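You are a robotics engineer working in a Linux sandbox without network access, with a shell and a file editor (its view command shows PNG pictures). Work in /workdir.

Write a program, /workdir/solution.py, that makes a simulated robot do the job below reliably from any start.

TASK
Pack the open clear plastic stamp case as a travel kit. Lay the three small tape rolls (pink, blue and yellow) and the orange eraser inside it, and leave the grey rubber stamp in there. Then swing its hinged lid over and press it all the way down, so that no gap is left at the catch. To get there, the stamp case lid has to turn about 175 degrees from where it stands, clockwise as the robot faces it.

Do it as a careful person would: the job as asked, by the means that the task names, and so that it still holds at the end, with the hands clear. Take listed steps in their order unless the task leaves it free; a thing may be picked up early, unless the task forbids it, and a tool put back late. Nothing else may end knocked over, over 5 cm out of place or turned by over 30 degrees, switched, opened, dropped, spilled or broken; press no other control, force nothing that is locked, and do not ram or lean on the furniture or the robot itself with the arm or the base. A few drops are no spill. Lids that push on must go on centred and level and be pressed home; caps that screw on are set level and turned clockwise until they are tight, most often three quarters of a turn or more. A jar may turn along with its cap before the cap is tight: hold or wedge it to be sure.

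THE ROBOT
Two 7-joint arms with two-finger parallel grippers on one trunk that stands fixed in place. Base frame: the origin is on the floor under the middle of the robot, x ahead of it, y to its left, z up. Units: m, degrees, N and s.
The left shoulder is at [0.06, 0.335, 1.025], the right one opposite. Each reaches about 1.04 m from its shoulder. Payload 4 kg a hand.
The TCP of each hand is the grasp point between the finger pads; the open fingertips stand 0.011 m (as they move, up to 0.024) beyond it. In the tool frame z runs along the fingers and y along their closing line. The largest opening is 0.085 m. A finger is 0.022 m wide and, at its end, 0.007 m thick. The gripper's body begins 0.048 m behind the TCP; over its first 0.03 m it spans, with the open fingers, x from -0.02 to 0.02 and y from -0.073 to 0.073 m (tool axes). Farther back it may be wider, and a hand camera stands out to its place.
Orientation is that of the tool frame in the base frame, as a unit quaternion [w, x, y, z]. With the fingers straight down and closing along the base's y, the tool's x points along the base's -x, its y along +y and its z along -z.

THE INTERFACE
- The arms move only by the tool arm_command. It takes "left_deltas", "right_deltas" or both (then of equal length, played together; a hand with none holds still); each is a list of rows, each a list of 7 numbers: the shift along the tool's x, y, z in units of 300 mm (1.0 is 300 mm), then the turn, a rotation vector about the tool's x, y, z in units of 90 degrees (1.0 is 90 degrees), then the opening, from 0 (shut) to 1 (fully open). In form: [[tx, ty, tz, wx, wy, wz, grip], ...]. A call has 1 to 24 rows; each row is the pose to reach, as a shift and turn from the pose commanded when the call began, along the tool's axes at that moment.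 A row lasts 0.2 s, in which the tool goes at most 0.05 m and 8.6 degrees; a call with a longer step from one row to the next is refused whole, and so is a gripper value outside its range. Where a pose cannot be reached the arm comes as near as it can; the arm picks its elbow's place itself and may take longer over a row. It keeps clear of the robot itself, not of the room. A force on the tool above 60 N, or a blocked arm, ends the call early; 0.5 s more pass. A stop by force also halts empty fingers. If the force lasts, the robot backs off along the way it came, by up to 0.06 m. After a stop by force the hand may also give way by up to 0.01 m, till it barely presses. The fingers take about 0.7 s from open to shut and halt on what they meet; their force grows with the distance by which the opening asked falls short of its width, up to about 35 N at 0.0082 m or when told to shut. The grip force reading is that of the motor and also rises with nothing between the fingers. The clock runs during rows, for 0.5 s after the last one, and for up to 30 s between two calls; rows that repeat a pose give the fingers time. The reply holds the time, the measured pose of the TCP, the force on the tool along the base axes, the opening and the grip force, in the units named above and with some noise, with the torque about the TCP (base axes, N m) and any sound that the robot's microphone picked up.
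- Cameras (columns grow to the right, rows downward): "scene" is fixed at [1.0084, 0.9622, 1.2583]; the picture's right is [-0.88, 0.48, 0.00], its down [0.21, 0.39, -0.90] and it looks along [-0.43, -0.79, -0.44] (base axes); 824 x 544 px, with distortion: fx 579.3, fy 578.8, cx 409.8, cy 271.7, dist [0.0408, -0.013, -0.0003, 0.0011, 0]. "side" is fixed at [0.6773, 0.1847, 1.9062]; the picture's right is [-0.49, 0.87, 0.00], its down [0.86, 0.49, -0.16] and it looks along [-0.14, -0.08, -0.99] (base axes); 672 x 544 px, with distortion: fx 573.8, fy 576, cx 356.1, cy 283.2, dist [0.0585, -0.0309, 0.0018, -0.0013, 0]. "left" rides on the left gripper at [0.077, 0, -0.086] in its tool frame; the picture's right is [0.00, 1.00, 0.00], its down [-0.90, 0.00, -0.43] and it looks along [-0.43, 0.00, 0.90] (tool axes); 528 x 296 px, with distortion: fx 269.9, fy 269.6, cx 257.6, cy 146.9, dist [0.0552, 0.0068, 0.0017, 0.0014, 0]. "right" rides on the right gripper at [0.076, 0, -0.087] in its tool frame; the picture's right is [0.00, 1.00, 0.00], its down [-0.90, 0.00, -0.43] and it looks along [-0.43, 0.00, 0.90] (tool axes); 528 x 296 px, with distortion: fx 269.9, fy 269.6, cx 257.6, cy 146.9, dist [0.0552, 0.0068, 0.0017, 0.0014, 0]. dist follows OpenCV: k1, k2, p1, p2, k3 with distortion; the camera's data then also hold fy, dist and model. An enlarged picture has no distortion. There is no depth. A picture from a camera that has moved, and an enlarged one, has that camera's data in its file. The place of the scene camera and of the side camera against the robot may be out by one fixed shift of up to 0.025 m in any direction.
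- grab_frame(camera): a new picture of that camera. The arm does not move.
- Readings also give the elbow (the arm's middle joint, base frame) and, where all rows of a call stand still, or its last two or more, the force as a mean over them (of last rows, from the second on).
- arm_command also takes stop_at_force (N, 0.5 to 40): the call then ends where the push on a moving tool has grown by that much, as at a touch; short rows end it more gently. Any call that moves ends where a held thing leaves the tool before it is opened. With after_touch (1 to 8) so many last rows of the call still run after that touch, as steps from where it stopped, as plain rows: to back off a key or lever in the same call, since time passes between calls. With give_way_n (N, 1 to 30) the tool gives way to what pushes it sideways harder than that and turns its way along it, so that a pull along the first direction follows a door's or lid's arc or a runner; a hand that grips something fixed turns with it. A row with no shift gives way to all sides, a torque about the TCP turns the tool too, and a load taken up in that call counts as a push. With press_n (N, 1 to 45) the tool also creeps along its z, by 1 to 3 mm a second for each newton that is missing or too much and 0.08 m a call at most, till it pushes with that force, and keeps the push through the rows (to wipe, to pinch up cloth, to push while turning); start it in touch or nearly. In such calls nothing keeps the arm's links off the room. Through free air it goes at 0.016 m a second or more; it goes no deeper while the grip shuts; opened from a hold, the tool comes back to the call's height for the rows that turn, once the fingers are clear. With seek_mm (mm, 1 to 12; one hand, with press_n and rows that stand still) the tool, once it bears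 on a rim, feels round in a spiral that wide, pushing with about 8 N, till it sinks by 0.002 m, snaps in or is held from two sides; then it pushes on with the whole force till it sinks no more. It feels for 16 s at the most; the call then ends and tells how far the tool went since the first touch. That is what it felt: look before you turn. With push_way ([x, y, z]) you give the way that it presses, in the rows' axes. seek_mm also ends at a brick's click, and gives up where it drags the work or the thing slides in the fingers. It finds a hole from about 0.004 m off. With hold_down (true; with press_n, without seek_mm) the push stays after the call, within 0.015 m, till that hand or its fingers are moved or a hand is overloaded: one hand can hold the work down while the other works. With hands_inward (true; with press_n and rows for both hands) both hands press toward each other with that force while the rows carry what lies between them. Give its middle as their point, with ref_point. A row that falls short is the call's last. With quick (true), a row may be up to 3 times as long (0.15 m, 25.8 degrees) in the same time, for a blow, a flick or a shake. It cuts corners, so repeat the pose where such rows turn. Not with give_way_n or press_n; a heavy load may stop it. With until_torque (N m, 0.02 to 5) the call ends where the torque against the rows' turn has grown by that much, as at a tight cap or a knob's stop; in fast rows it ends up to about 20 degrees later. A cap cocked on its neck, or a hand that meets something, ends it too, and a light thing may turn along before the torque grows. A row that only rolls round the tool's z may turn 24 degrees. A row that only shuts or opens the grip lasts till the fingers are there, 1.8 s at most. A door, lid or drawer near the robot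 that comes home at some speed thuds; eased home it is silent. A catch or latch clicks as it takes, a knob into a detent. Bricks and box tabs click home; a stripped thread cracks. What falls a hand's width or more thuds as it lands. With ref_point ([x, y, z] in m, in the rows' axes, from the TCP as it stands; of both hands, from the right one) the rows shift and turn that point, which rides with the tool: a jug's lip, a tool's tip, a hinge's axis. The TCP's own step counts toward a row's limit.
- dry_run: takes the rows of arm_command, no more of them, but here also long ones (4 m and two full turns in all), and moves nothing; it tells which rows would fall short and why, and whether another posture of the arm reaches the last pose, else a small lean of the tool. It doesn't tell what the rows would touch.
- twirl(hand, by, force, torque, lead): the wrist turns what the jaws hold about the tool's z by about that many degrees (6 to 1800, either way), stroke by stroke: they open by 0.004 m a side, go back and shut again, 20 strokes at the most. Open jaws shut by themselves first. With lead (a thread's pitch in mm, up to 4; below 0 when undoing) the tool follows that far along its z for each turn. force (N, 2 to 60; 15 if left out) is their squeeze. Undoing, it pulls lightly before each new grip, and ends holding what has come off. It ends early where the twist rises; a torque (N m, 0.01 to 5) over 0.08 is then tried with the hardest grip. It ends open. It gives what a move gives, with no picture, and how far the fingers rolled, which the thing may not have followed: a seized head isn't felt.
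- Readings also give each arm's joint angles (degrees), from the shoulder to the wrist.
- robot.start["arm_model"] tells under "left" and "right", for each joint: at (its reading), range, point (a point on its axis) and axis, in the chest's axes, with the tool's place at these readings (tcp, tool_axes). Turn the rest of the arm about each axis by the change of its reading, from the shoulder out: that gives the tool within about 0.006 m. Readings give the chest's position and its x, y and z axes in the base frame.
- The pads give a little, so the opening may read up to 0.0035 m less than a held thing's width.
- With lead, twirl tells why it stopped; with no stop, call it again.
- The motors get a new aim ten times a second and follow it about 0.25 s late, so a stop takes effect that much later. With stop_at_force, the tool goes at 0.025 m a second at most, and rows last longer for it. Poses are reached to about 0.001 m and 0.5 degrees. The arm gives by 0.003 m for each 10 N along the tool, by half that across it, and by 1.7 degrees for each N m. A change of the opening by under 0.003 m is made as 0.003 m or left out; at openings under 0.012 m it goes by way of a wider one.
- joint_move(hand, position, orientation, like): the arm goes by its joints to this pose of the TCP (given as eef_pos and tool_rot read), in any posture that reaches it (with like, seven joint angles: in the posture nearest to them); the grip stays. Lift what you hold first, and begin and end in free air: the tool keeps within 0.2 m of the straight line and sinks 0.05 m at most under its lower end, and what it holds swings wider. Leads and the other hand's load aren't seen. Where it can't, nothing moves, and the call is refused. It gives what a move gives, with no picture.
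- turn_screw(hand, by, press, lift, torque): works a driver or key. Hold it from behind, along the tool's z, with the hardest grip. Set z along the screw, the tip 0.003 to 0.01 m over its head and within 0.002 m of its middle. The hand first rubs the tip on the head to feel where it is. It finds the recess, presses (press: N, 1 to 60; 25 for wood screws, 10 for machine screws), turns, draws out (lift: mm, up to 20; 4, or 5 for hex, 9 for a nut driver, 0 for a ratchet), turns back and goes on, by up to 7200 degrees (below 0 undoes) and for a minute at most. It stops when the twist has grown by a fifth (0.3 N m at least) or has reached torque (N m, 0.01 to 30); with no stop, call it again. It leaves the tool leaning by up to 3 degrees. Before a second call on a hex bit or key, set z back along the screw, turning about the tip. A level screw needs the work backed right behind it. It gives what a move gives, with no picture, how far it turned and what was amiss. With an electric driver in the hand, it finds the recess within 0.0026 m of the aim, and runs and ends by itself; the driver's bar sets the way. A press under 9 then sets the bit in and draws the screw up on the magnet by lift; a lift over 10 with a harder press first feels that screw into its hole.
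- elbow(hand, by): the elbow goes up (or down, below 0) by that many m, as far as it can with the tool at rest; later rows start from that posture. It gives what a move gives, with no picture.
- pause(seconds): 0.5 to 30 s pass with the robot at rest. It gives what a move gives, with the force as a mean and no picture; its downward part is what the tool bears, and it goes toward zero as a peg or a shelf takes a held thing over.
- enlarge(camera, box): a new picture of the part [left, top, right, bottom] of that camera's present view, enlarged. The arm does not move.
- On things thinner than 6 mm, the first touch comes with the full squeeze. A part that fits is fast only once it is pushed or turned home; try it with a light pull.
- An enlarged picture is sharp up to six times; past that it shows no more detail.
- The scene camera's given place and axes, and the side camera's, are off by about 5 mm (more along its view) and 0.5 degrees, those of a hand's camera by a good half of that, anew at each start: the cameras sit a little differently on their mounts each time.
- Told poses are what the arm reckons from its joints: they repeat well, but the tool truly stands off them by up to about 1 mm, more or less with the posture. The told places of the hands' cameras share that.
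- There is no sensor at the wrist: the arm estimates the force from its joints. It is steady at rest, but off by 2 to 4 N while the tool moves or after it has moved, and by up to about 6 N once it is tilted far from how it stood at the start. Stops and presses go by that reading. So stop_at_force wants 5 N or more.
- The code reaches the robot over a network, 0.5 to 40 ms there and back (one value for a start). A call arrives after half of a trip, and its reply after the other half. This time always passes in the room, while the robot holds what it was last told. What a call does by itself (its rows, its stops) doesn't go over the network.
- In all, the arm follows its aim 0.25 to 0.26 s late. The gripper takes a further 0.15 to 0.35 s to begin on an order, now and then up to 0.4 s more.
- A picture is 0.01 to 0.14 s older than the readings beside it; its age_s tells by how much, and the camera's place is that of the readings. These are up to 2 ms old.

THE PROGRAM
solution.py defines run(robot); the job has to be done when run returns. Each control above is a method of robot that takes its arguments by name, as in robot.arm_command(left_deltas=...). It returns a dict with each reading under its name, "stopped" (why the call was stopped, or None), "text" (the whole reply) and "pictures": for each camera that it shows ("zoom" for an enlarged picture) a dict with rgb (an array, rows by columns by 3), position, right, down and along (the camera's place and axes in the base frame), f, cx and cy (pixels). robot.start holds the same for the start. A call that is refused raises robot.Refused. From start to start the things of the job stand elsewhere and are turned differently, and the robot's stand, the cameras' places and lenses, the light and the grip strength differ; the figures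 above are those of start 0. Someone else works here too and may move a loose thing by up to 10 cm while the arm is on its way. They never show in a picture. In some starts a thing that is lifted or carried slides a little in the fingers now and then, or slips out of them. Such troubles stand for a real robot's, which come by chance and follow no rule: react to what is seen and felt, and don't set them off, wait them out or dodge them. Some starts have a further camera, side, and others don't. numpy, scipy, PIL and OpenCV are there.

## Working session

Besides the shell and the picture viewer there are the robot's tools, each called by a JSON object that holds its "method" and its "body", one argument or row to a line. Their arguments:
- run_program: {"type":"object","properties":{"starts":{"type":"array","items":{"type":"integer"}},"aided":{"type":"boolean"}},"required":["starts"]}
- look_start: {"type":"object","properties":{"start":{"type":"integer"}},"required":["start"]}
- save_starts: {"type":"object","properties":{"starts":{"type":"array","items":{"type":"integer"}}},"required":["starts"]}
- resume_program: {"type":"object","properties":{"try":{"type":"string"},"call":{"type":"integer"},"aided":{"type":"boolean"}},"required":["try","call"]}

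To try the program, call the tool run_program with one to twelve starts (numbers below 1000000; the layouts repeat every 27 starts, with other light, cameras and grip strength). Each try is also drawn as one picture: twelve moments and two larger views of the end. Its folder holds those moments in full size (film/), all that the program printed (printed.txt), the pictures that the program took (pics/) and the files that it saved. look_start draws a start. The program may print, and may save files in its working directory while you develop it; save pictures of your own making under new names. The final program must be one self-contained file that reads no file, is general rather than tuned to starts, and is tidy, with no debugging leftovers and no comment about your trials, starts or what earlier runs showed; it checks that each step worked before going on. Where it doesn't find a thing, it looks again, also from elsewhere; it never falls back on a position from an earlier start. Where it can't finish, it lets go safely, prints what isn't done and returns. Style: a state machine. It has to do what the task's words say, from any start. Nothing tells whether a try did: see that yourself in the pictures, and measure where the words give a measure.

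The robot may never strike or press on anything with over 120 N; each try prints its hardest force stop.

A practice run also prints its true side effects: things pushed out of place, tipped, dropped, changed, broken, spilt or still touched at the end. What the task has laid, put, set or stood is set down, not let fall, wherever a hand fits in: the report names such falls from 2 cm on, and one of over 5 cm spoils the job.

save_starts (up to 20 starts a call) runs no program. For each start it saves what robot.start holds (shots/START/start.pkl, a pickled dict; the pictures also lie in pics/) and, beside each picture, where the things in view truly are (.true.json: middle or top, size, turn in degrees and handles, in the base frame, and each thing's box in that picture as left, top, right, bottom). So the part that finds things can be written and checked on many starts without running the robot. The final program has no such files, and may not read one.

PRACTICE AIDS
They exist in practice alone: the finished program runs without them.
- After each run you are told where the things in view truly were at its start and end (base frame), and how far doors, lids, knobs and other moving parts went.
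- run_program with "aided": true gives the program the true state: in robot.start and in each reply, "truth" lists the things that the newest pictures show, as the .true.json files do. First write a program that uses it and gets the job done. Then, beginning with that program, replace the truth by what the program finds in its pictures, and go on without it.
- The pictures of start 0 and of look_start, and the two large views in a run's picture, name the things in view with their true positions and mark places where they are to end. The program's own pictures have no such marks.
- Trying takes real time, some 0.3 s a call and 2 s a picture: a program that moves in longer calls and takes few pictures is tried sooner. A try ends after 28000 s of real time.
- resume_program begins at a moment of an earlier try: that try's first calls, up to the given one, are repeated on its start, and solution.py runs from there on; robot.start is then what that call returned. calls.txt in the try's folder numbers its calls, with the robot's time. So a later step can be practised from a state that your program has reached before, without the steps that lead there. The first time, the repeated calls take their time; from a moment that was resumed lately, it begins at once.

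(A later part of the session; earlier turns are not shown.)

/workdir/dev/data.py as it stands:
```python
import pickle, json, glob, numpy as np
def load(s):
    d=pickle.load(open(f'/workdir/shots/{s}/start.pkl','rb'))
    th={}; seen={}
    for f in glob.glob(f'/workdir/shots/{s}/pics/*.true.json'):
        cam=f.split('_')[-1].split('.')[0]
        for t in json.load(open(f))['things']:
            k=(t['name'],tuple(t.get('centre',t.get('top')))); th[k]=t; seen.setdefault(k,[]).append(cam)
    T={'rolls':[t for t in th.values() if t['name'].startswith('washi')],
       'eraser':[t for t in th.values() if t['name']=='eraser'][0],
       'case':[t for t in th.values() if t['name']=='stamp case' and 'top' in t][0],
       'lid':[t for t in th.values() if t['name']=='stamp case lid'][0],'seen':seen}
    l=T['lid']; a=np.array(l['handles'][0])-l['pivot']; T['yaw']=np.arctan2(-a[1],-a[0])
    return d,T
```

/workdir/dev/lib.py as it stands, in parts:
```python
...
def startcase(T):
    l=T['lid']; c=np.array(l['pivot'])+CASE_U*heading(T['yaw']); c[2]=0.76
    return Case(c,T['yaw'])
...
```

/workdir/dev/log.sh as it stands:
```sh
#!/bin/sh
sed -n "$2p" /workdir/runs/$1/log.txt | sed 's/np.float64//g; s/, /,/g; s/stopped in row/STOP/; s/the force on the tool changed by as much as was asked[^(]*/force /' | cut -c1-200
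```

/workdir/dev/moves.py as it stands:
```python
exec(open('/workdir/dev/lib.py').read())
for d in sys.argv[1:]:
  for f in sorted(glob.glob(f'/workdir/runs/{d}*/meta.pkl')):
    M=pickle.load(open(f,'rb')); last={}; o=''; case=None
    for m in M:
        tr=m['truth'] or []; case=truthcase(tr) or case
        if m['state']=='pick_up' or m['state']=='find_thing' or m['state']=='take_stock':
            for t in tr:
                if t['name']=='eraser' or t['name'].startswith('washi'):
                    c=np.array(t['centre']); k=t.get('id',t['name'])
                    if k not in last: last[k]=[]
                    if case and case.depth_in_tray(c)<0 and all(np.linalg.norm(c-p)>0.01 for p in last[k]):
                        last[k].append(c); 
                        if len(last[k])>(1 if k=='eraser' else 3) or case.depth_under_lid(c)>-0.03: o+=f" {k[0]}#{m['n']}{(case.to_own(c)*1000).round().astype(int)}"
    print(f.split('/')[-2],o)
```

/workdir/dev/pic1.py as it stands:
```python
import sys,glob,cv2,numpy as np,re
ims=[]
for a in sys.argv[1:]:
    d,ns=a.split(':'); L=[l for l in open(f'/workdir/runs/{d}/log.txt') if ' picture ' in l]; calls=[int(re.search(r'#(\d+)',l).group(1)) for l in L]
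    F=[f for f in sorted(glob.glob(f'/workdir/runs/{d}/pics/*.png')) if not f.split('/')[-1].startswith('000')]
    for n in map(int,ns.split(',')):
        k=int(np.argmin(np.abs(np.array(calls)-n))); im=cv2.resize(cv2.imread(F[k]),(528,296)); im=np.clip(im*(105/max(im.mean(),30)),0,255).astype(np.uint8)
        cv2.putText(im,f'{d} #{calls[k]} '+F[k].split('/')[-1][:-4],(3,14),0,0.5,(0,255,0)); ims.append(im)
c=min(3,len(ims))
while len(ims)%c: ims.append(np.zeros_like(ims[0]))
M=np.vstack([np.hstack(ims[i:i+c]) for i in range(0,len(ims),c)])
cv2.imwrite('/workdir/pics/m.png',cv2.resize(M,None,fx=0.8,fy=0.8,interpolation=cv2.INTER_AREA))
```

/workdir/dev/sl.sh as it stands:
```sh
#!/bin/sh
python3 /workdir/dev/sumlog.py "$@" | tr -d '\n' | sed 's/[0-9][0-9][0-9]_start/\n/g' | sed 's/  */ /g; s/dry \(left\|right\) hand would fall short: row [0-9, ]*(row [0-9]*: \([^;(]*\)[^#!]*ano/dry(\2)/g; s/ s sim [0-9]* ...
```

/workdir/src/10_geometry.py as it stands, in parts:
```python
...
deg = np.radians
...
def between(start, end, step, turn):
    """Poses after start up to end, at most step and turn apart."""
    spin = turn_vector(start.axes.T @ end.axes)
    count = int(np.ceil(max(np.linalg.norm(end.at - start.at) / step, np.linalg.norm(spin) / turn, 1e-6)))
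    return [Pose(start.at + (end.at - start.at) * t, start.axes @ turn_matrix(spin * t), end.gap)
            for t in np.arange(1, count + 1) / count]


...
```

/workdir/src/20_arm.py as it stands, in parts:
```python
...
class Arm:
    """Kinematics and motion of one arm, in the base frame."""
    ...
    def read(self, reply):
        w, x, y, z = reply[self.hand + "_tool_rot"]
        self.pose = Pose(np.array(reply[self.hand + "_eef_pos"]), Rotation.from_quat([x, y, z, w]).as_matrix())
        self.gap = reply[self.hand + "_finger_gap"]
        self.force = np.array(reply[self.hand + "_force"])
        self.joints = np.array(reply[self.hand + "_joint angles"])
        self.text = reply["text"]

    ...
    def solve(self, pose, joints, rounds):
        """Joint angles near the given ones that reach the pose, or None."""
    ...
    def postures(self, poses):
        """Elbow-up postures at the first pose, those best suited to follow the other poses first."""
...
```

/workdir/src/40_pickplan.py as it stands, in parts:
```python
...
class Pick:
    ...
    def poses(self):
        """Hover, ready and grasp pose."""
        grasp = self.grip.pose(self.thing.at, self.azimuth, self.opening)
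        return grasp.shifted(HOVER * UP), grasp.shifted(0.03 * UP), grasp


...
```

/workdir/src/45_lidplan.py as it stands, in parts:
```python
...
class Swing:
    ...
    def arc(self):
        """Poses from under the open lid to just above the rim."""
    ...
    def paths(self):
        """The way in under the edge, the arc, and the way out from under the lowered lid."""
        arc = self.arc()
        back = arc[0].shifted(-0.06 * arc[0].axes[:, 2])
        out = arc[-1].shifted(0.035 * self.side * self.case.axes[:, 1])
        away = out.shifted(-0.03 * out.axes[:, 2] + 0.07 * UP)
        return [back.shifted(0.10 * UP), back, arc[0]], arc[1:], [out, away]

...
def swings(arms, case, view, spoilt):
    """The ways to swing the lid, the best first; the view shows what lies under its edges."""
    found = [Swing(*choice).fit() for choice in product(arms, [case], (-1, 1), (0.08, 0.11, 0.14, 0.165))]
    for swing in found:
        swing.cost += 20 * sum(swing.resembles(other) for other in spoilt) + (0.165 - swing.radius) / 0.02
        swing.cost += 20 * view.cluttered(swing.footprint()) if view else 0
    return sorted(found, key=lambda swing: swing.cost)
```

{"method": "run_program", "body": {
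  "starts": [144,145,147,149,150,151,153,154,155,156,157,158],
  "aided": true
}}

```text
start 144: the program ran to its end; ended at 217 s after 129 calls; force stops 0; side effects: none; picture: runs/014_start144/film.png
truly, at the start (base frame, m): washi tape roll middle [0.693, 0.021, 0.767], turned 141.0 degrees; stamp case top [0.7, 0.216, 0.764], turned 159.0 degrees; washi tape roll middle [0.712, 0.509, 0.767], turned 88.0 degrees; washi tape roll middle [0.799, -0.059, 0.767], turned 43.0 degrees; eraser middle [0.629, 0.621, 0.766], turned -90.0 degrees; stamp case lid middle [0.874, 0.151, 0.789], turned to 175.0 degrees (shut 0.0, open 175.0)
truly, at the end (base frame, m): washi tape roll middle [0.644, 0.201, 0.771], turned 143.0 degrees; stamp case top [0.703, 0.225, 0.764], turned 161.0 degrees; washi tape roll middle [0.736, 0.172, 0.771], turned 80.0 degrees; washi tape roll middle [0.671, 0.276, 0.771], turned 54.0 degrees; eraser middle [0.692, 0.193, 0.77], turned -109.0 degrees; stamp case lid middle [0.703, 0.225, 0.781], turned to -0.0 degrees (shut 0.0, open 175.0)
truly, parts that move: stamp case lid turns from 0 (shut) to 175 (open) degrees: 175 at the start, -0 to 175 on the way, -0 at the end; journal front pages turns from 0 (shut) to 183 (open) degrees: 180.8 at the start, 180.8 to 180.8 on the way, 180.8 at the end; pink clip jaw turns from 0 (shut) to 34 (open) degrees: 11.9 at the start, 11.9 to 11.9 on the way, 11.9 at the end; written journal page turns from 0 (shut) to 181 (open) degrees: -0 at the start, -0 to -0 on the way, -0 at the end; blank journal page turns from 0 (shut) to 181 (open) degrees: -0 at the start, -0 to -0 on the way, -0 at the end; blue paint flip lid turns from 0 (shut) to 150 (open) degrees: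 -0 at the start, -0 to -0 on the way, -0 at the end
PICK_UP: the yellow roll is no longer there
Done: the case is packed and shut.

start 145: the program ran to its end; ended at 228 s after 135 calls; force stops 0; side effects: none; picture: runs/014_start145/film.png
truly, at the start (base frame, m): washi tape roll middle [0.612, -0.351, 0.767], turned 55.0 degrees; stamp case top [0.696, -0.048, 0.764], turned 69.0 degrees; washi tape roll middle [0.669, 0.279, 0.767], turned -109.0 degrees; washi tape roll middle [0.642, -0.529, 0.767], turned -41.0 degrees; eraser middle [0.655, 0.163, 0.766], turned 125.0 degrees; stamp case lid middle [0.631, -0.222, 0.789], turned to 175.0 degrees (shut 0.0, open 175.0)
truly, at the end (base frame, m): washi tape roll middle [0.649, -0.08, 0.771], turned 49.0 degrees; stamp case top [0.701, -0.049, 0.764], turned 72.0 degrees; washi tape roll middle [0.705, -0.094, 0.771], turned -126.0 degrees; washi tape roll middle [0.658, 0.001, 0.771], turned -28.0 degrees; eraser middle [0.765, -0.014, 0.77], turned 162.0 degrees; stamp case lid middle [0.701, -0.048, 0.781], turned to -0.0 degrees (shut 0.0, open 175.0)
truly, parts that move: stamp case lid turns from 0 (shut) to 175 (open) degrees: 175 at the start, -0 to 175 on the way, -0 at the end; journal front pages turns from 0 (shut) to 183 (open) degrees: 180.8 at the start, 180.8 to 180.8 on the way, 180.8 at the end; written journal page turns from 0 (shut) to 181 (open) degrees: -0 at the start, -0 to -0 on the way, -0 at the end; pink clip jaw turns from 0 (shut) to 34 (open) degrees: 11.9 at the start, 11.9 to 11.9 on the way, 11.9 at the end
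PICK_UP: the blue roll has been moved
Done: the case is packed and shut.

start 147: the program ran to its end; ended at 341 s after 178 calls; force stops 0; side effects: none; picture: runs/014_start147/film.png
truly, at the start (base frame, m): washi tape roll middle [0.691, -0.277, 0.767], turned -98.0 degrees; stamp case top [0.69, 0.132, 0.764], turned -12.0 degrees; washi tape roll middle [0.604, 0.531, 0.767], turned -47.0 degrees; washi tape roll middle [0.77, -0.289, 0.767], turned 9.0 degrees; eraser middle [0.744, 0.456, 0.766], turned 78.0 degrees; stamp case lid middle [0.509, 0.169, 0.789], turned to 175.0 degrees (shut 0.0, open 175.0)
truly, at the end (base frame, m): washi tape roll middle [0.732, 0.086, 0.771], turned -93.0 degrees; stamp case top [0.694, 0.136, 0.764], turned -12.0 degrees; washi tape roll middle [0.748, 0.164, 0.771], turned -80.0 degrees; washi tape roll middle [0.695, 0.184, 0.771], turned 10.0 degrees; eraser middle [0.645, 0.178, 0.77], turned 77.0 degrees; stamp case lid middle [0.695, 0.136, 0.781], turned to -0.0 degrees (shut 0.0, open 175.0)
truly, parts that move: stamp case lid turns from 0 (shut) to 175 (open) degrees: 175 at the start, -0 to 175 on the way, -0 at the end; journal front pages turns from 0 (shut) to 183 (open) degrees: 180.8 at the start, 180.8 to 180.8 on the way, 180.8 at the end; pink clip jaw turns from 0 (shut) to 34 (open) degrees: 11.9 at the start, 11.9 to 11.9 on the way, 11.9 at the end; written journal page turns from 0 (shut) to 181 (open) degrees: -0 at the start, -0 to -0 on the way, -0 at the end
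SET_DOWN: the yellow roll met something above the tray's floor
PICK_UP: the yellow roll slipped out of the fingers
Done: the case is packed and shut.

start 149: the program ran to its end; ended at 226 s after 127 calls; force stops 0; side effects: none; picture: runs/014_start149/film.png
truly, at the start (base frame, m): washi tape roll middle [0.63, -0.112, 0.767], turned 92.0 degrees; stamp case top [0.682, 0.178, 0.764], turned 116.0 degrees; washi tape roll middle [0.722, 0.401, 0.767], turned -113.0 degrees; washi tape roll middle [0.622, -0.329, 0.767], turned 87.0 degrees; eraser middle [0.586, 0.48, 0.766], turned 31.0 degrees; stamp case lid middle [0.764, 0.012, 0.789], turned to 175.0 degrees (shut 0.0, open 175.0)
truly, at the end (base frame, m): washi tape roll middle [0.683, 0.123, 0.771], turned 85.0 degrees; stamp case top [0.693, 0.179, 0.764], turned 117.0 degrees; washi tape roll middle [0.721, 0.24, 0.771], turned -126.0 degrees; washi tape roll middle [0.634, 0.186, 0.771], turned 122.0 degrees; eraser middle [0.714, 0.184, 0.77], turned -40.0 degrees; stamp case lid middle [0.693, 0.18, 0.781], turned to -0.0 degrees (shut 0.0, open 175.0)
truly, parts that move: stamp case lid turns from 0 (shut) to 175 (open) degrees: 175 at the start, -0 to 175 on the way, -0 at the end; journal front pages turns from 0 (shut) to 183 (open) degrees: 180.8 at the start, 180.8 to 180.8 on the way, 180.8 at the end; pink clip jaw turns from 0 (shut) to 34 (open) degrees: 11.9 at the start, 11.9 to 11.9 on the way, 11.9 at the end; written journal page turns from 0 (shut) to 181 (open) degrees: -0 at the start, -0 to -0 on the way, -0 at the end
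Done: the case is packed and shut.

start 150: the program ran to its end; ended at 248 s after 141 calls; force stops 0; side effects: none; picture: runs/014_start150/film.png
truly, at the start (base frame, m): washi tape roll middle [0.749, -0.452, 0.767], turned -73.0 degrees; stamp case top [0.728, -0.108, 0.766], turned 13.0 degrees; washi tape roll middle [0.683, 0.359, 0.767], turned 138.0 degrees; washi tape roll middle [0.8, -0.345, 0.767], turned 27.0 degrees; eraser middle [0.579, 0.037, 0.766], turned 115.0 degrees; stamp case lid middle [0.547, -0.151, 0.787], turned to 175.0 degrees (shut 0.0, open 175.0)
truly, at the end (base frame, m): washi tape roll middle [0.785, -0.137, 0.774], turned -59.0 degrees; stamp case top [0.73, -0.114, 0.766], turned 14.0 degrees; washi tape roll middle [0.701, -0.137, 0.773], turned 101.0 degrees; washi tape roll middle [0.672, -0.082, 0.772], turned 45.0 degrees; eraser middle [0.764, -0.057, 0.772], turned 126.0 degrees; stamp case lid middle [0.73, -0.114, 0.783], turned to -0.0 degrees (shut 0.0, open 175.0)
truly, parts that move: stamp case lid turns from 0 (shut) to 175 (open) degrees: 175 at the start, -0 to 175 on the way, -0 at the end; journal front pages turns from 0 (shut) to 183 (open) degrees: 180.8 at the start, 180.8 to 180.8 on the way, 180.8 at the end; written journal page turns from 0 (shut) to 181 (open) degrees: -0 at the start, -0 to -0 on the way, -0 at the end; pink clip jaw turns from 0 (shut) to 34 (open) degrees: 11.9 at the start, 11.9 to 11.9 on the way, 11.9 at the end
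PICK_UP: the eraser has been moved
Done: the case is packed and shut.

start 151: the program ran to its end; ended at 247 s after 145 calls; force stops 0; side effects: none; picture: runs/014_start151/film.png
truly, at the start (base frame, m): washi tape roll middle [0.711, -0.364, 0.767], turned -155.0 degrees; stamp case top [0.714, -0.125, 0.764], turned 0.0 degrees; washi tape roll middle [0.725, 0.287, 0.767], turned -75.0 degrees; washi tape roll middle [0.628, -0.316, 0.767], turned 97.0 degrees; eraser middle [0.746, 0.376, 0.766], turned -166.0 degrees; stamp case lid middle [0.529, -0.124, 0.789], turned to 175.0 degrees (shut 0.0, open 175.0); cling stamp middle [0.67, -0.198, 0.765], turned 1.0 degrees
truly, at the end (base frame, m): washi tape roll middle [0.764, -0.168, 0.771], turned -130.0 degrees; stamp case top [0.715, -0.131, 0.764], turned 0.0 degrees; washi tape roll middle [0.76, -0.088, 0.771], turned -83.0 degrees; washi tape roll middle [0.667, -0.089, 0.771], turned 104.0 degrees; eraser middle [0.689, -0.146, 0.77], turned 158.0 degrees; stamp case lid middle [0.716, -0.131, 0.781], turned to -0.0 degrees (shut 0.0, open 175.0)
truly, parts that move: stamp case lid turns from 0 (shut) to 175 (open) degrees: 175 at the start, -0 to 175 on the way, -0 at the end; journal front pages turns from 0 (shut) to 183 (open) degrees: 180.8 at the start, 180.8 to 180.8 on the way, 180.8 at the end; written journal page turns from 0 (shut) to 181 (open) degrees: -0 at the start, -0 to -0 on the way, -0 at the end; pink clip jaw turns from 0 (shut) to 34 (open) degrees: 11.9 at the start, 11.9 to 11.9 on the way, 11.9 at the end
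CARRY: the eraser slipped out of the fingers
Done: the case is packed and shut.

start 153: the program ran to its end; ended at 220 s after 125 calls; force stops 0; side effects: none; picture: runs/014_start153/film.png
truly, at the start (base frame, m): washi tape roll middle [0.601, -0.374, 0.767], turned 129.0 degrees; stamp case top [0.646, -0.09, 0.764], turned -100.0 degrees; washi tape roll middle [0.59, 0.268, 0.767], turned -147.0 degrees; washi tape roll middle [0.715, -0.325, 0.767], turned 46.0 degrees; eraser middle [0.787, 0.36, 0.766], turned -134.0 degrees; stamp case lid middle [0.678, 0.093, 0.789], turned to 175.0 degrees (shut 0.0, open 175.0); cling stamp middle [0.581, -0.034, 0.765], turned -99.0 degrees; stamp case middle [0.646, -0.09, 0.77], turned -100.0 degrees
truly, at the end (base frame, m): washi tape roll middle [0.649, -0.046, 0.771], turned 132.0 degrees; stamp case top [0.656, -0.09, 0.764], turned -101.0 degrees; washi tape roll middle [0.72, -0.068, 0.771], turned -178.0 degrees; washi tape roll middle [0.696, -0.136, 0.771], turned 70.0 degrees; eraser middle [0.6, -0.128, 0.77], turned 169.0 degrees; stamp case lid middle [0.656, -0.091, 0.781], turned to -0.0 degrees (shut 0.0, open 175.0)
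truly, parts that move: stamp case lid turns from 0 (shut) to 175 (open) degrees: 175 at the start, -0 to 175 on the way, -0 at the end; journal front pages turns from 0 (shut) to 183 (open) degrees: 180.8 at the start, 180.8 to 180.8 on the way, 180.8 at the end; written journal page turns from 0 (shut) to 181 (open) degrees: -0 at the start, -0 to -0 on the way, -0 at the end; pink clip jaw turns from 0 (shut) to 34 (open) degrees: 11.9 at the start, 11.9 to 11.9 on the way, 11.9 at the end
Done: the case is packed and shut.

start 154: the program ran to its end; ended at 239 s after 134 calls; force stops 0; side effects: none; picture: runs/014_start154/film.png
truly, at the start (base frame, m): washi tape roll middle [0.594, -0.049, 0.767], turned 28.0 degrees; stamp case top [0.628, 0.137, 0.764], turned 129.0 degrees; washi tape roll middle [0.593, 0.471, 0.767], turned 124.0 degrees; washi tape roll middle [0.609, -0.224, 0.767], turned -50.0 degrees; eraser middle [0.596, 0.57, 0.766], turned 65.0 degrees; stamp case lid middle [0.746, -0.006, 0.789], turned to 175.0 degrees (shut 0.0, open 175.0); stamp case middle [0.628, 0.137, 0.77], turned 129.0 degrees
truly, at the end (base frame, m): washi tape roll middle [0.621, 0.071, 0.771], turned 40.0 degrees; stamp case top [0.635, 0.139, 0.764], turned 130.0 degrees; washi tape roll middle [0.666, 0.123, 0.771], turned 125.0 degrees; washi tape roll middle [0.573, 0.126, 0.771], turned -32.0 degrees; eraser middle [0.639, 0.203, 0.77], turned 40.0 degrees; stamp case lid middle [0.634, 0.14, 0.781], turned to -0.0 degrees (shut 0.0, open 175.0)
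truly, parts that move: stamp case lid turns from 0 (shut) to 175 (open) degrees: 175 at the start, -0 to 175 on the way, -0 at the end; journal front pages turns from 0 (shut) to 183 (open) degrees: 180.8 at the start, 180.8 to 180.8 on the way, 180.8 at the end; pink clip jaw turns from 0 (shut) to 34 (open) degrees: 11.9 at the start, 11.9 to 11.9 on the way, 11.9 at the end; written journal page turns from 0 (shut) to 181 (open) degrees: -0 at the start, -0 to -0 on the way, -0 at the end
PICK_UP: the blue roll has been moved
Done: the case is packed and shut.

start 155: the program ran to its end; ended at 240 s after 138 calls; force stops 0; side effects: none; picture: runs/014_start155/film.png
truly, at the start (base frame, m): washi tape roll middle [0.746, -0.596, 0.767], turned 50.0 degrees; stamp case top [0.629, -0.258, 0.764], turned -123.0 degrees; washi tape roll middle [0.661, 0.178, 0.767], turned 52.0 degrees; washi tape roll middle [0.594, -0.517, 0.767], turned -28.0 degrees; eraser middle [0.748, 0.076, 0.767], turned 10.0 degrees; stamp case lid middle [0.73, -0.103, 0.789], turned to 175.0 degrees (shut 0.0, open 175.0); cling stamp middle [0.591, -0.181, 0.765], turned -122.0 degrees; stamp case middle [0.629, -0.258, 0.77], turned -123.0 degrees
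truly, at the end (base frame, m): washi tape roll middle [0.639, -0.229, 0.771], turned 58.0 degrees; stamp case top [0.638, -0.26, 0.764], turned -124.0 degrees; washi tape roll middle [0.577, -0.274, 0.771], turned 43.0 degrees; washi tape roll middle [0.655, -0.317, 0.771], turned -15.0 degrees; eraser middle [0.704, -0.245, 0.77], turned -12.0 degrees; stamp case lid middle [0.638, -0.261, 0.781], turned to -0.0 degrees (shut 0.0, open 175.0)
truly, parts that move: stamp case lid turns from 0 (shut) to 175 (open) degrees: 175 at the start, -0 to 175 on the way, -0 at the end; journal front pages turns from 0 (shut) to 183 (open) degrees: 180.8 at the start, 180.8 to 180.8 on the way, 180.8 at the end; written journal page turns from 0 (shut) to 181 (open) degrees: -0 at the start, -0 to -0 on the way, -0 at the end; pink clip jaw turns from 0 (shut) to 34 (open) degrees: 11.9 at the start, 11.9 to 11.9 on the way, 11.9 at the end; heat tool switch slides from 0 (shut) to 12 (open) mm: 0 at the start, 0 to 0 on the way, 0 at the end
PICK_UP: the blue roll is no longer there
Done: the case is packed and shut.

start 156: the program ran to its end; ended at 248 s after 135 calls; force stops 0; side effects: none; picture: runs/014_start156/film.png
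truly, at the start (base frame, m): washi tape roll middle [0.633, -0.215, 0.767], turned 154.0 degrees; stamp case top [0.676, 0.169, 0.764], turned 80.0 degrees; washi tape roll middle [0.636, 0.475, 0.767], turned -18.0 degrees; washi tape roll middle [0.789, -0.236, 0.767], turned 155.0 degrees; eraser middle [0.703, 0.557, 0.766], turned 53.0 degrees; stamp case lid middle [0.643, -0.014, 0.789], turned to 175.0 degrees (shut 0.0, open 175.0)
truly, at the end (base frame, m): washi tape roll middle [0.638, 0.116, 0.771], turned -158.0 degrees; stamp case top [0.689, 0.164, 0.764], turned 81.0 degrees; washi tape roll middle [0.742, 0.191, 0.771], turned -39.0 degrees; washi tape roll middle [0.655, 0.212, 0.771], turned -165.0 degrees; eraser middle [0.697, 0.125, 0.77], turned 58.0 degrees; stamp case lid middle [0.689, 0.165, 0.781], turned to -0.0 degrees (shut 0.0, open 175.0)
truly, parts that move: stamp case lid turns from 0 (shut) to 175 (open) degrees: 175 at the start, -0 to 175 on the way, -0 at the end; journal front pages turns from 0 (shut) to 183 (open) degrees: 180.8 at the start, 180.8 to 180.8 on the way, 180.8 at the end; pink clip jaw turns from 0 (shut) to 34 (open) degrees: 11.9 at the start, 11.9 to 11.9 on the way, 11.9 at the end; written journal page turns from 0 (shut) to 181 (open) degrees: -0 at the start, -0 to -0 on the way, -0 at the end; blank journal page turns from 0 (shut) to 181 (open) degrees: -0 at the start, -0 to -0 on the way, -0 at the end
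Done: the case is packed and shut.

start 157: the program ran to its end; ended at 251 s after 130 calls; force stops 0; side effects: none; picture: runs/014_start157/film.png
truly, at the start (base frame, m): washi tape roll middle [0.714, -0.335, 0.767], turned -114.0 degrees; stamp case top [0.685, -0.136, 0.764], turned -70.0 degrees; washi tape roll middle [0.62, 0.18, 0.767], turned -144.0 degrees; washi tape roll middle [0.772, -0.437, 0.767], turned -120.0 degrees; eraser middle [0.762, 0.377, 0.766], turned -57.0 degrees; stamp case lid middle [0.621, 0.038, 0.789], turned to 175.0 degrees (shut 0.0, open 175.0)
truly, at the end (base frame, m): washi tape roll middle [0.764, -0.142, 0.771], turned -100.0 degrees; stamp case top [0.702, -0.131, 0.764], turned -72.0 degrees; washi tape roll middle [0.724, -0.073, 0.771], turned -157.0 degrees; washi tape roll middle [0.673, -0.096, 0.771], turned -107.0 degrees; eraser middle [0.666, -0.183, 0.77], turned -49.0 degrees; stamp case lid middle [0.702, -0.131, 0.781], turned to -0.0 degrees (shut 0.0, open 175.0)
truly, parts that move: stamp case lid turns from 0 (shut) to 175 (open) degrees: 175 at the start, -0 to 175 on the way, -0 at the end; journal front pages turns from 0 (shut) to 183 (open) degrees: 180.8 at the start, 180.8 to 180.8 on the way, 180.8 at the end; written journal page turns from 0 (shut) to 181 (open) degrees: -0 at the start, -0 to -0 on the way, -0 at the end; pink clip jaw turns from 0 (shut) to 34 (open) degrees: 11.9 at the start, 11.9 to 11.9 on the way, 11.9 at the end
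Done: the case is packed and shut.

start 158: the program ran to its end; ended at 256 s after 130 calls; force stops 0; side effects: none; picture: runs/014_start158/film.png
truly, at the start (base frame, m): washi tape roll middle [0.736, -0.223, 0.767], turned -165.0 degrees; stamp case top [0.69, 0.087, 0.766], turned -17.0 degrees; washi tape roll middle [0.724, 0.352, 0.767], turned -54.0 degrees; washi tape roll middle [0.66, -0.279, 0.767], turned -164.0 degrees; eraser middle [0.638, 0.445, 0.766], turned -41.0 degrees; stamp case lid middle [0.513, 0.142, 0.787], turned to 175.0 degrees (shut 0.0, open 175.0)
truly, at the end (base frame, m): washi tape roll middle [0.718, 0.035, 0.774], turned -152.0 degrees; stamp case top [0.693, 0.093, 0.766], turned -18.0 degrees; washi tape roll middle [0.663, 0.144, 0.773], turned -71.0 degrees; washi tape roll middle [0.658, 0.088, 0.773], turned -129.0 degrees; eraser middle [0.751, 0.131, 0.772], turned -19.0 degrees; stamp case lid middle [0.694, 0.093, 0.783], turned to -0.0 degrees (shut 0.0, open 175.0)
truly, parts that move: stamp case lid turns from 0 (shut) to 175 (open) degrees: 175 at the start, -0 to 175 on the way, -0 at the end; journal front pages turns from 0 (shut) to 183 (open) degrees: 180.8 at the start, 180.8 to 180.8 on the way, 180.8 at the end; pink clip jaw turns from 0 (shut) to 34 (open) degrees: 11.9 at the start, 11.9 to 11.9 on the way, 11.9 at the end; written journal page turns from 0 (shut) to 181 (open) degrees: -0 at the start, -0 to -0 on the way, -0 at the end
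Done: the case is packed and shut.
```

```bash
cd /workdir && dev/sl.sh 014; python3 dev/moves.py 014 | grep '#'
```

```text
144 desk-0.7 lt12r28 !!PICK_UP the yellow roll is no longer there lt12r28 lt24r13 lt12r51 lt12r178 #115<click> swing right 1 0.11 3.1 END 217 drift pre 1 swing 12mm 2deg; after swing -0.0 end -0.0
145 desk+0.0 rt12r14 rt24r72 lt24r49 !!PICK_UP the blue roll has been moved lt24r49 lt24r92 #121<click> swing left 1 0.165 0.7 END 228 drift pre 2 swing 8mm 2deg; after swing -0.0 end -0.0
147 desk-1.3 lt24r99 lt24r115 rt36r151 rt36r173 #94[SET_DOWN:the force on the tool changed by as much] #95[SET_DOWN:the force on the tool changed by as much] !!SET_DOWN the yellow roll met something above the tray's floor #98[SET_DOWN:the force on the tool changed by as much] #99[SET_DOWN:the force on the tool changed by as much] #118[PICK_UP:the held thing left the tool; the comman] !!PICK_UP the yellow roll slipped out of the fingers rt36r173 rt36r172 #151 dry left hand would fall short: row 8, 9, 10, 11, 12, 13,
149 desk+0.1 lt24r23 rt24r104 lt12r47 lt12r166 #113<click> swing right 1 0.165 0.0 END 226 drift pre 1 swing 11mm 1deg; after swing -0.0 end -0.0
150 desk+1.1 !!PICK_UP the eraser has been moved rt24r78 lt36r47 rt24r102 lt36r180 #126<click> swing left 1 0.165 0.0 END 248 drift pre 2 swing 7mm 1deg; after swing -0.0 end -0.0
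151 desk-0.4 rt12r28 rt24r65 lt36r19 lt36r193 #90[CARRY:the held thing left the tool; the comman] !!CARRY the eraser slipped out of the fingers lt36r73 #130<click> swing left 1 0.165 0.2 END 247 drift pre 1 swing 8mm 1deg; after swing -0.0 end -0.0
153 desk-0.2 lt24r15 lt24r71 rt12r74 rt12r132 #110<click> swing left -1 0.14 3.4 END 220 drift pre 1 swing 11mm -2deg; after swing -0.0 end -0.0
154 desk-0.3 rt12r20 rt12r69 !!PICK_UP the blue roll has been moved rt12r69 lt0r91 lt12r138 #120<click> swing right 1 0.165 0.3 END 239 drift pre 1 swing 7mm 1deg; after swing -0.0 end -0.0
155 desk-0.2 rt24r10 !!PICK_UP the blue roll is no longer there rt24r10 rt24r70 rt0r85 rt24r149 #124<click> swing left -1 0.165 0.1 END 240 drift pre 1 swing 11mm -1deg; after swing -0.0 end -0.0
156 desk+0.1 rt24r34 rt36r36 lt12r35 lt24r231 #106 joint_move REFUSED it found no way there; nothing moved #108 dry left hand would fall short: row 15, 16, 17, 18, 19, 20 (row 15: joint 6, 7 at its end (1 is at the shoulder); short by 0. #109 joint_move REFUSED it found no way there; nothing moved #111 dry left hand would fall short: row 16, 17, 18, 19, 20, 21 (row 16: joint 6, 7 at its end (1 is at the shoulder); short by 0. #121<click> swing right 1 0.165 6.8 END 248 drift pre 2 swing 14mm 1deg; after swing -0.0 
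157 desk-1.2 lt24r12 lt36r105 rt24r41 rt24r147 #104 dry left hand would fall short: row 19 (row 19: joint 4 at its end (1 is at the shoulder); short by 0.02 m and 223.0 degrees; #105 joint_move REFUSED it found no way there; nothing moved #107 dry left hand would fall short: row 7, 8, 9, 10, 11, 12, 13, 14, 15, 16, 17, 18, 19 (row 7: joint 7 at its end (1 is at the s #116<click> swing left -1 0.11 10.6 END 251 drift pre 2 swing 19mm -3deg; after swing -0.0 end -0.0
158 desk+1.5 lt12r66 lt24r100 rt24r41 rt24r135 #103 dry left hand would fall short: row 8, 9, 10, 11, 12, 13, 14, 15, 16, 17, 18, 19, 20, 21 (row 8: joint 6, 7 at its end (1 is #105 dry left hand would fall short: row 20 (row 20: joint 4 at its end (1 is at the shoulder); short by 0.033 m and 296.0 degrees #115<click> swing right -1 0.165 1.6 END 256 drift pre 4 swing 9mm -1deg; after swing -0.0 end -0.0

014_start144  w#41[-150  181    7] w#44[-138  167    7]
014_start145  w#83[276 113   8] w#86[254  81   7]
014_start150  e#24[-64 191   6] e#28[-37 198   6]
014_start151  e#96[  1 250   6]
014_start154  w#65[ 286 -131    7]
014_start155  w#43[-389 -258    7]
```

```bash
cd /workdir && awk '/#86 /,/#124 /' runs/014_start147/log.txt | cut -c1-150 | sed 's/stopped in row/STOP/; s/(175.0.*//' ; python3 dev/pic1.py 014_start147:93,106,114,122; for s in 156 157 158; do awk '/^SWING/,/click/' runs/014_start$s/log.txt | grep -E "joint|dry" | sed 's/(175.0.*//; s/(1 is at the shoulder)//g' | cut -c1-260; done
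```

```text
   #86 picture right
   #87 arm_c r t135 p[0.7627, -0.2881, 0.8162] g0.08 F[-1.5, -0.2, 0.9]  
   #88 arm_c r t137 p[0.7619, -0.2886, 0.7855] g0.08 F[0.8, 1.0, 1.4]  
   #89 arm_c r t138 p[0.7618, -0.2886, 0.7858] g0.0435 F[0.7, 1.0, 1.6]  
   #90 arm_c r t140 p[0.7626, -0.2884, 0.8183] g0.0428 F[-0.6, 0.1, -0.9]  
  pick right 36 0.044 0.0 az 363 0.07999999999999999 173 1.4 [ 0.7695 -0.2881  0.7587] slot [-8. 48.] 7.1
CARRY 
   #91 arm_c r t145 p[0.6892, 0.1576, 0.818] g0.0428 F[-0.1, 0.3, -0.6]  
   #92 arm_c r t146 p[0.6863, 0.177, 0.8183] g0.0428 F[0.2, 1.1, 0.1]  
   #93 picture right
SET_DOWN 
   #94 arm_c r t148 p[0.686, 0.1775, 0.8001] g0.0428 F[-0.6, 1.3, 1.1] STOP 1 (right hand): the force on the tool changed by as much as was 
   #95 arm_c r t149 p[0.6868, 0.1775, 0.7998] g0.0428 F[-0.2, 1.7, 1.9] STOP 1 (right hand): the force on the tool changed by as much as was
  SETBACK the yellow roll met something above the tray's floor
   #96 arm_c r t155 p[0.7552, -0.2697, 0.82] g0.0428 F[-0.5, 2.3, 0.8]  
   #97 arm_c r t155 p[0.7624, -0.2885, 0.818] g0.0428 F[-0.9, 0.6, 0.6]  
   #98 arm_c r t157 p[0.7627, -0.2885, 0.7958] g0.0428 F[-0.4, 0.2, 1.6] STOP 1 (right hand): the force on the tool changed by as much as wa
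   #99 arm_c r t158 p[0.7627, -0.2885, 0.7958] g0.0428 F[-0.2, 0.8, 0.7] STOP 1 (right hand): the force on the tool changed by as much as wa
   #100 arm_c r t160 p[0.7627, -0.2885, 0.7956] g0.058 F[-0.6, 1.0, 1.5]  
   #101 arm_c r t161 p[0.7627, -0.2888, 0.8263] g0.058 F[-0.9, 1.6, -0.7]  
TAKE_STOCK 
   #102 arm_c r t162 p[0.7631, -0.2889, 0.8889] g0.058 F[-0.9, 1.0, 1.4]  
   #103 joint r t166 p[0.38, -0.4502, 1.1387] g0.058 F[0.9, 2.1, 0.0]  
   #104 joint l t169 p[0.6527, 0.1434, 1.0104] g0.0848 F[-0.6, 0.2, 0.5]  
   #105 picture left
  case [0.6915 0.1302 0.7587] 348.1 {'e': ([-56.0, 31.0], np.float64(0.88)), 'b': ([47.0, 39.0], np.float64(0.98)), 'p': ([48.0, -42.0], np.float64(0.
FIND_THING yellow roll
   #106 joint l t173 p[0.3808, 0.4498, 1.1386] g0.0848 F[-0.6, 0.8, -0.3]  
   #107 joint r t176 p[0.7304, -0.2906, 0.8898] g0.058 F[-0.4, 1.3, -0.5]  
   #108 arm_c r t177 p[0.7299, -0.2906, 0.891] g0.0848 F[-0.4, 1.1, -0.5]  
   #109 picture right
PICK_UP yellow roll
   #110 joint r t180 p[0.763, -0.287, 0.9059] g0.0848 F[-1.2, 1.5, 0.7]  
   #112 arm_c r t181 p[0.763, -0.2868, 0.9061] g0.08 F[-0.6, 1.2, 1.0]  
   #113 arm_c r t183 p[0.7633, -0.287, 0.8155] g0.08 F[-0.9, 0.6, -0.3]  
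   #114 picture right
   #115 arm_c r t183 p[0.7623, -0.2883, 0.8155] g0.08 F[0.2, 1.9, -0.2]  
   #116 arm_c r t185 p[0.7626, -0.2885, 0.7859] g0.08 F[-0.1, 0.1, 1.4]  
   #117 arm_c r t186 p[0.7625, -0.2885, 0.7859] g0.0428 F[-0.2, 0.1, 1.5]  
   #118 arm_c r t188 p[0.7627, -0.2884, 0.8183] g0.032 F[-0.9, 1.8, -0.6] STOP 6 (right hand): the held thing left the tool; the commanded p
   #119 pause r t189 p[0.7626, -0.2883, 0.8183] g0.034 F[-0.9, 1.8, -0.4]  
   #120 arm_c r t191 p[0.7626, -0.2883, 0.8184] g0.058 F[-1.0, 1.9, -0.5]  
  SETBACK the yellow roll slipped out of the fingers
  pick right 36 0.044 0.0 az 363 0.07999999999999999 173 1.4 [ 0.7696 -0.2877  0.7587] slot [-8. 48.] 7.1
TAKE_STOCK 
   #121 arm_c r t192 p[0.7624, -0.2878, 0.8887] g0.058 F[-0.5, 0.5, 0.4]  
   #122 joint r t196 p[0.38, -0.4499, 1.1391] g0.058 F[1.0, 0.5, -0.3]  
   #123 joint l t199 p[0.6533, 0.1429, 1.0111] g0.0853 F[-0.2, 0.1, 1.2]  
   #124 picture left
   #104 joint l t176 p[0.6082, 0.0025, 1.011] g0.0853 F[-2.3, 1.1, 0.7]  
   #106 joint_move REFUSED it found no way there; nothing moved
   #107 joint l t183 p[0.4969, -0.063, 0.9373] g0.0853 F[-3.3, 1.2, -1.3]  
   #108 dry left hand would fall short: row 15, 16, 17, 18, 19, 20 (row 15: joint 6, 7 at its end ; short by 0.006 m and 3.0 degrees; another posture of the arm reaches the last pose)
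   #109 joint_move REFUSED it found no way there; nothing moved
   #110 joint l t184 p[0.5003, -0.0413, 0.9375] g0.0853 F[-3.0, -1.4, -0.6]  
   #111 dry left hand would fall short: row 16, 17, 18, 19, 20, 21 (row 16: joint 6, 7 at its end ; short by 0.023 m and 14.0 degrees; another posture of the arm reaches the last pose)
   #112 joint l t190 p[0.3804, 0.4497, 1.14] g0.0853 F[-1.4, 0.0, 0.2]  
   #113 joint r t198 p[0.4967, -0.0631, 0.9376] g0.058 F[2.0, 0.1, 2.0]  
   #100 joint r t166 p[0.5863, 0.0172, 1.0104] g0.0853 F[0.8, -1.8, 0.2]  
   #102 joint r t170 p[0.3799, -0.4505, 1.1387] g0.0853 F[-0.5, -1.3, -0.2]  
   #103 joint l t179 p[0.4714, 0.0522, 0.9355] g0.036 F[-1.6, 0.8, 1.9]  
   #104 dry left hand would fall short: row 19 (row 19: joint 4 at its end ; short by 0.02 m and 223.0 degrees; another posture of the arm reaches the last pose)
   #105 joint_move REFUSED it found no way there; nothing moved
   #106 joint l t192 p[0.471, 0.0523, 0.9356] g0.036 F[-1.5, 0.5, 0.8]  
   #107 dry left hand would fall short: row 7, 8, 9, 10, 11, 12, 13, 14, 15, 16, 17, 18, 19 (row 7: joint 7 at its end ; short by 0.014 m and 7.0 degrees; another posture of the arm reaches the last pose)
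   #108 joint l t202 p[0.4874, 0.0081, 0.9363] g0.036 F[-0.8, 0.4, 0.5]  
   #99 joint r t154 p[0.3798, -0.45, 1.141] g0.0853 F[1.3, -0.3, 0.5]  
   #100 joint l t157 p[0.4766, 0.1541, 1.0131] g0.0853 F[1.1, -1.2, -1.3]  
   #102 joint l t165 p[0.4885, 0.2875, 0.9392] g0.0853 F[1.2, -1.0, -2.0]  
   #103 dry left hand would fall short: row 8, 9, 10, 11, 12, 13, 14, 15, 16, 17, 18, 19, 20, 21 (row 8: joint 6, 7 at its end ; short by 0.026 m and 12.0 degrees; another posture of the arm reaches the last pose)
   #104 joint l t184 p[0.4886, 0.2874, 0.9389] g0.0853 F[0.0, -1.4, -0.4]  
   #105 dry left hand would fall short: row 20 (row 20: joint 4 at its end ; short by 0.033 m and 296.0 degrees; another posture of the arm reaches the last pose)
   #106 joint l t195 p[0.3804, 0.4504, 1.1418] g0.0853 F[0.1, -0.1, -1.3]  
   #107 joint r t202 p[0.4132, 0.0275, 0.9386] g0.0853 F[2.7, -2.6, -3.7]  
```

View /workdir/pics/m.png

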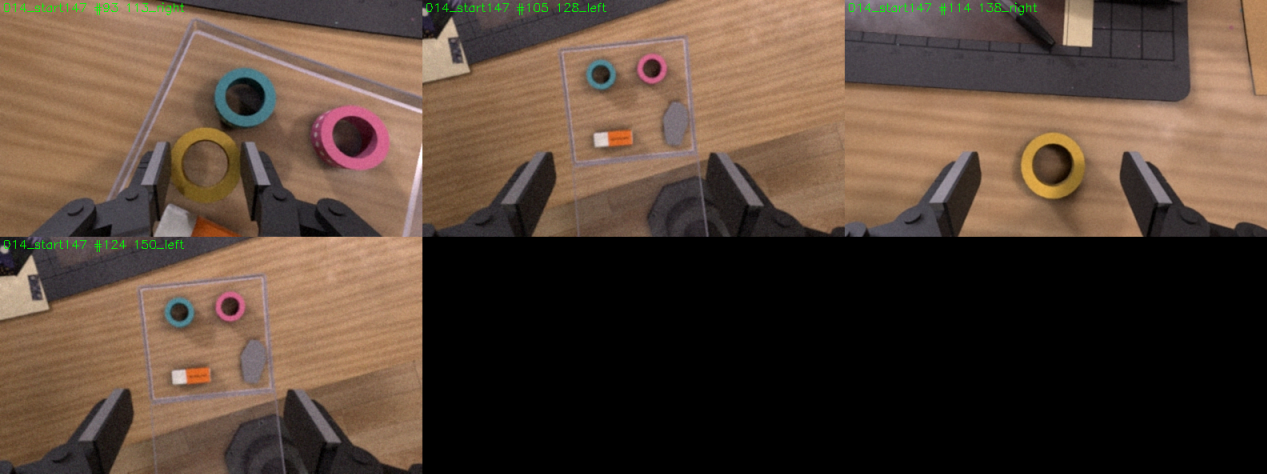

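```bash
cd /workdir && cat > dev/t_sw2.py <<'E'
exec(open('/workdir/dev/lib.py').read())
class R: pass
def tracks(self,poses):
    path = [pose for start, end in zip(poses, poses[1:]) for pose in between(start, end, 0.08, deg(20))]; out=[]
    for first in self.postures(poses):
        track=[first]
        while len(track) <= len(path) and (joints := self.solve(path[len(track) - 1], track[-1], 1)) is not None: track.append(joints)
        track=np.array(track); room = np.minimum(track - self.limits[:, 0], self.limits[:, 1] - track).min(axis=0)
        out.append(f"{'ok' if len(track)>len(path) else 'X'+str(len(track))}/{room.min():.0f}j{room.argmin()+1}")
    return out
for s in map(int,sys.argv[1:]):
    d,T=load(s); r=R(); r.start=d; arms=[Arm(r,h) for h in('left','right')]; case=startcase(T); o=f'{s}:'
    for w in swings(arms,case,None,[])[:7]:
        (hover, before, under), arc, way_out = w.paths()
        o+=f" {w.arm.hand[0]}{w.side:+d} {w.radius} c{w.cost:.1f} {','.join(tracks(w.arm,[hover, before, under, *arc[::4], *way_out]))} |"
    print(o,flush=True)
print(arms[0].limits.T)
E
time python3 dev/t_sw2.py 21 22 23 25 12 17 8; grep -h "  swing" runs/01[034]*/log.txt | sort | uniq -c | sort -k6 -n | tail -8
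```

```text
21: l+1 0.165 c6.2 ok/10j4,X15/10j7 | l+1 0.14 c6.9 ok/10j4,X15/8j7 | r+1 0.165 c7.0 ok/19j4,ok/18j4 | r+1 0.14 c7.4 ok/21j4,ok/19j4 | l+1 0.11 c7.8 ok/11j4,ok/11j4,X15/8j7 | r+1 0.11 c8.1 ok/25j4 | l+1 0.08 c8.8 ok/11j4,ok/12j4,X15/8j7 |
22: l-1 0.165 c9.9 ok/37j6,ok/26j7,X8/4j7 | l-1 0.14 c10.2 ok/38j4,ok/32j7,X8/4j7 | l-1 0.11 c10.7 ok/36j4,ok/34j4,X8/6j7 | l-1 0.08 c11.4 ok/35j4,ok/33j4,X8/9j7 | r-1 0.165 c23.7 X12/5j6,X6/12j4 | r-1 0.14 c25.8 X13/1j6,X7/10j5 | r-1 0.11 c26.3 ok/0j6,X14/4j6,X8/4j5 |
23: r-1 0.165 c0.0 ok/15j4,ok/16j4 | l+1 0.165 c0.9 X8/3j6,X8/0j6 | r-1 0.14 c1.3 ok/15j4,ok/16j4 | l+1 0.14 c2.0 X8/4j6,X8/0j6 | r-1 0.11 c2.8 ok/18j4,ok/20j4 | l+1 0.11 c3.3 X8/7j6,X8/1j6 | r-1 0.08 c4.5 ok/22j4,ok/24j4 |
25: l-1 0.165 c2.6 ok/17j4,X13/6j7 | l-1 0.14 c3.6 ok/16j4,X13/5j7 | l-1 0.11 c5.0 ok/16j4,ok/15j4 | l-1 0.08 c6.4 ok/16j4,ok/10j2 | r-1 0.165 c9.1 ok/43j4,X6/8j5 | r-1 0.14 c9.6 ok/45j4,X6/8j5 | r-1 0.11 c10.6 ok/47j4,X6/8j5 |
12: r-1 0.165 c0.0 ok/17j4,ok/19j4 | l+1 0.165 c0.6 X8/4j6,X8/3j6 | r-1 0.14 c1.3 ok/21j4,ok/22j4 | l+1 0.14 c1.6 X8/5j6,X8/2j6 | r-1 0.11 c2.8 ok/25j4 | l+1 0.11 c3.0 X8/2j6,X9/0j7 | r-1 0.08 c4.5 ok/29j4 |
17: r+1 0.165 c0.3 ok/0j7,ok/0j6 | r+1 0.14 c1.4 ok/3j6,ok/1j7 | r+1 0.11 c2.9 ok/8j6,ok/6j7 | r+1 0.08 c4.5 ok/13j6,ok/10j7 | r-1 0.165 c10.8 X18/3j7 | r-1 0.14 c11.4 X18/4j7,X10/0j6 | r-1 0.11 c12.4 X18/5j7,X10/0j6 |
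8: r+1 0.165 c2.2 ok/21j2 | r+1 0.14 c2.7 ok/20j7 | r+1 0.11 c3.7 ok/17j7 | r+1 0.08 c5.0 ok/17j7 | l-1 0.08 c18.5 ok/5j7 | l-1 0.11 c18.6 X20/7j7 | l-1 0.14 c22.2 X20/5j7 |
[[-175. -126. -175.    2. -175. -117. -175.]
 [ 175.  126.  175.  145.  175.  117.  175.]]
      1   swing right 1 0.11 3.1
      1   swing left -1 0.14 3.4
      1   swing left -1 0.165 3.4
      1   swing left -1 0.14 4.3
      1   swing left -1 0.14 4.8
      1   swing right 1 0.08 6.1
      1   swing right 1 0.165 6.8
      1   swing left -1 0.11 10.6
real	0m10.324s
user	0m10.431s
sys	0m0.060s
```

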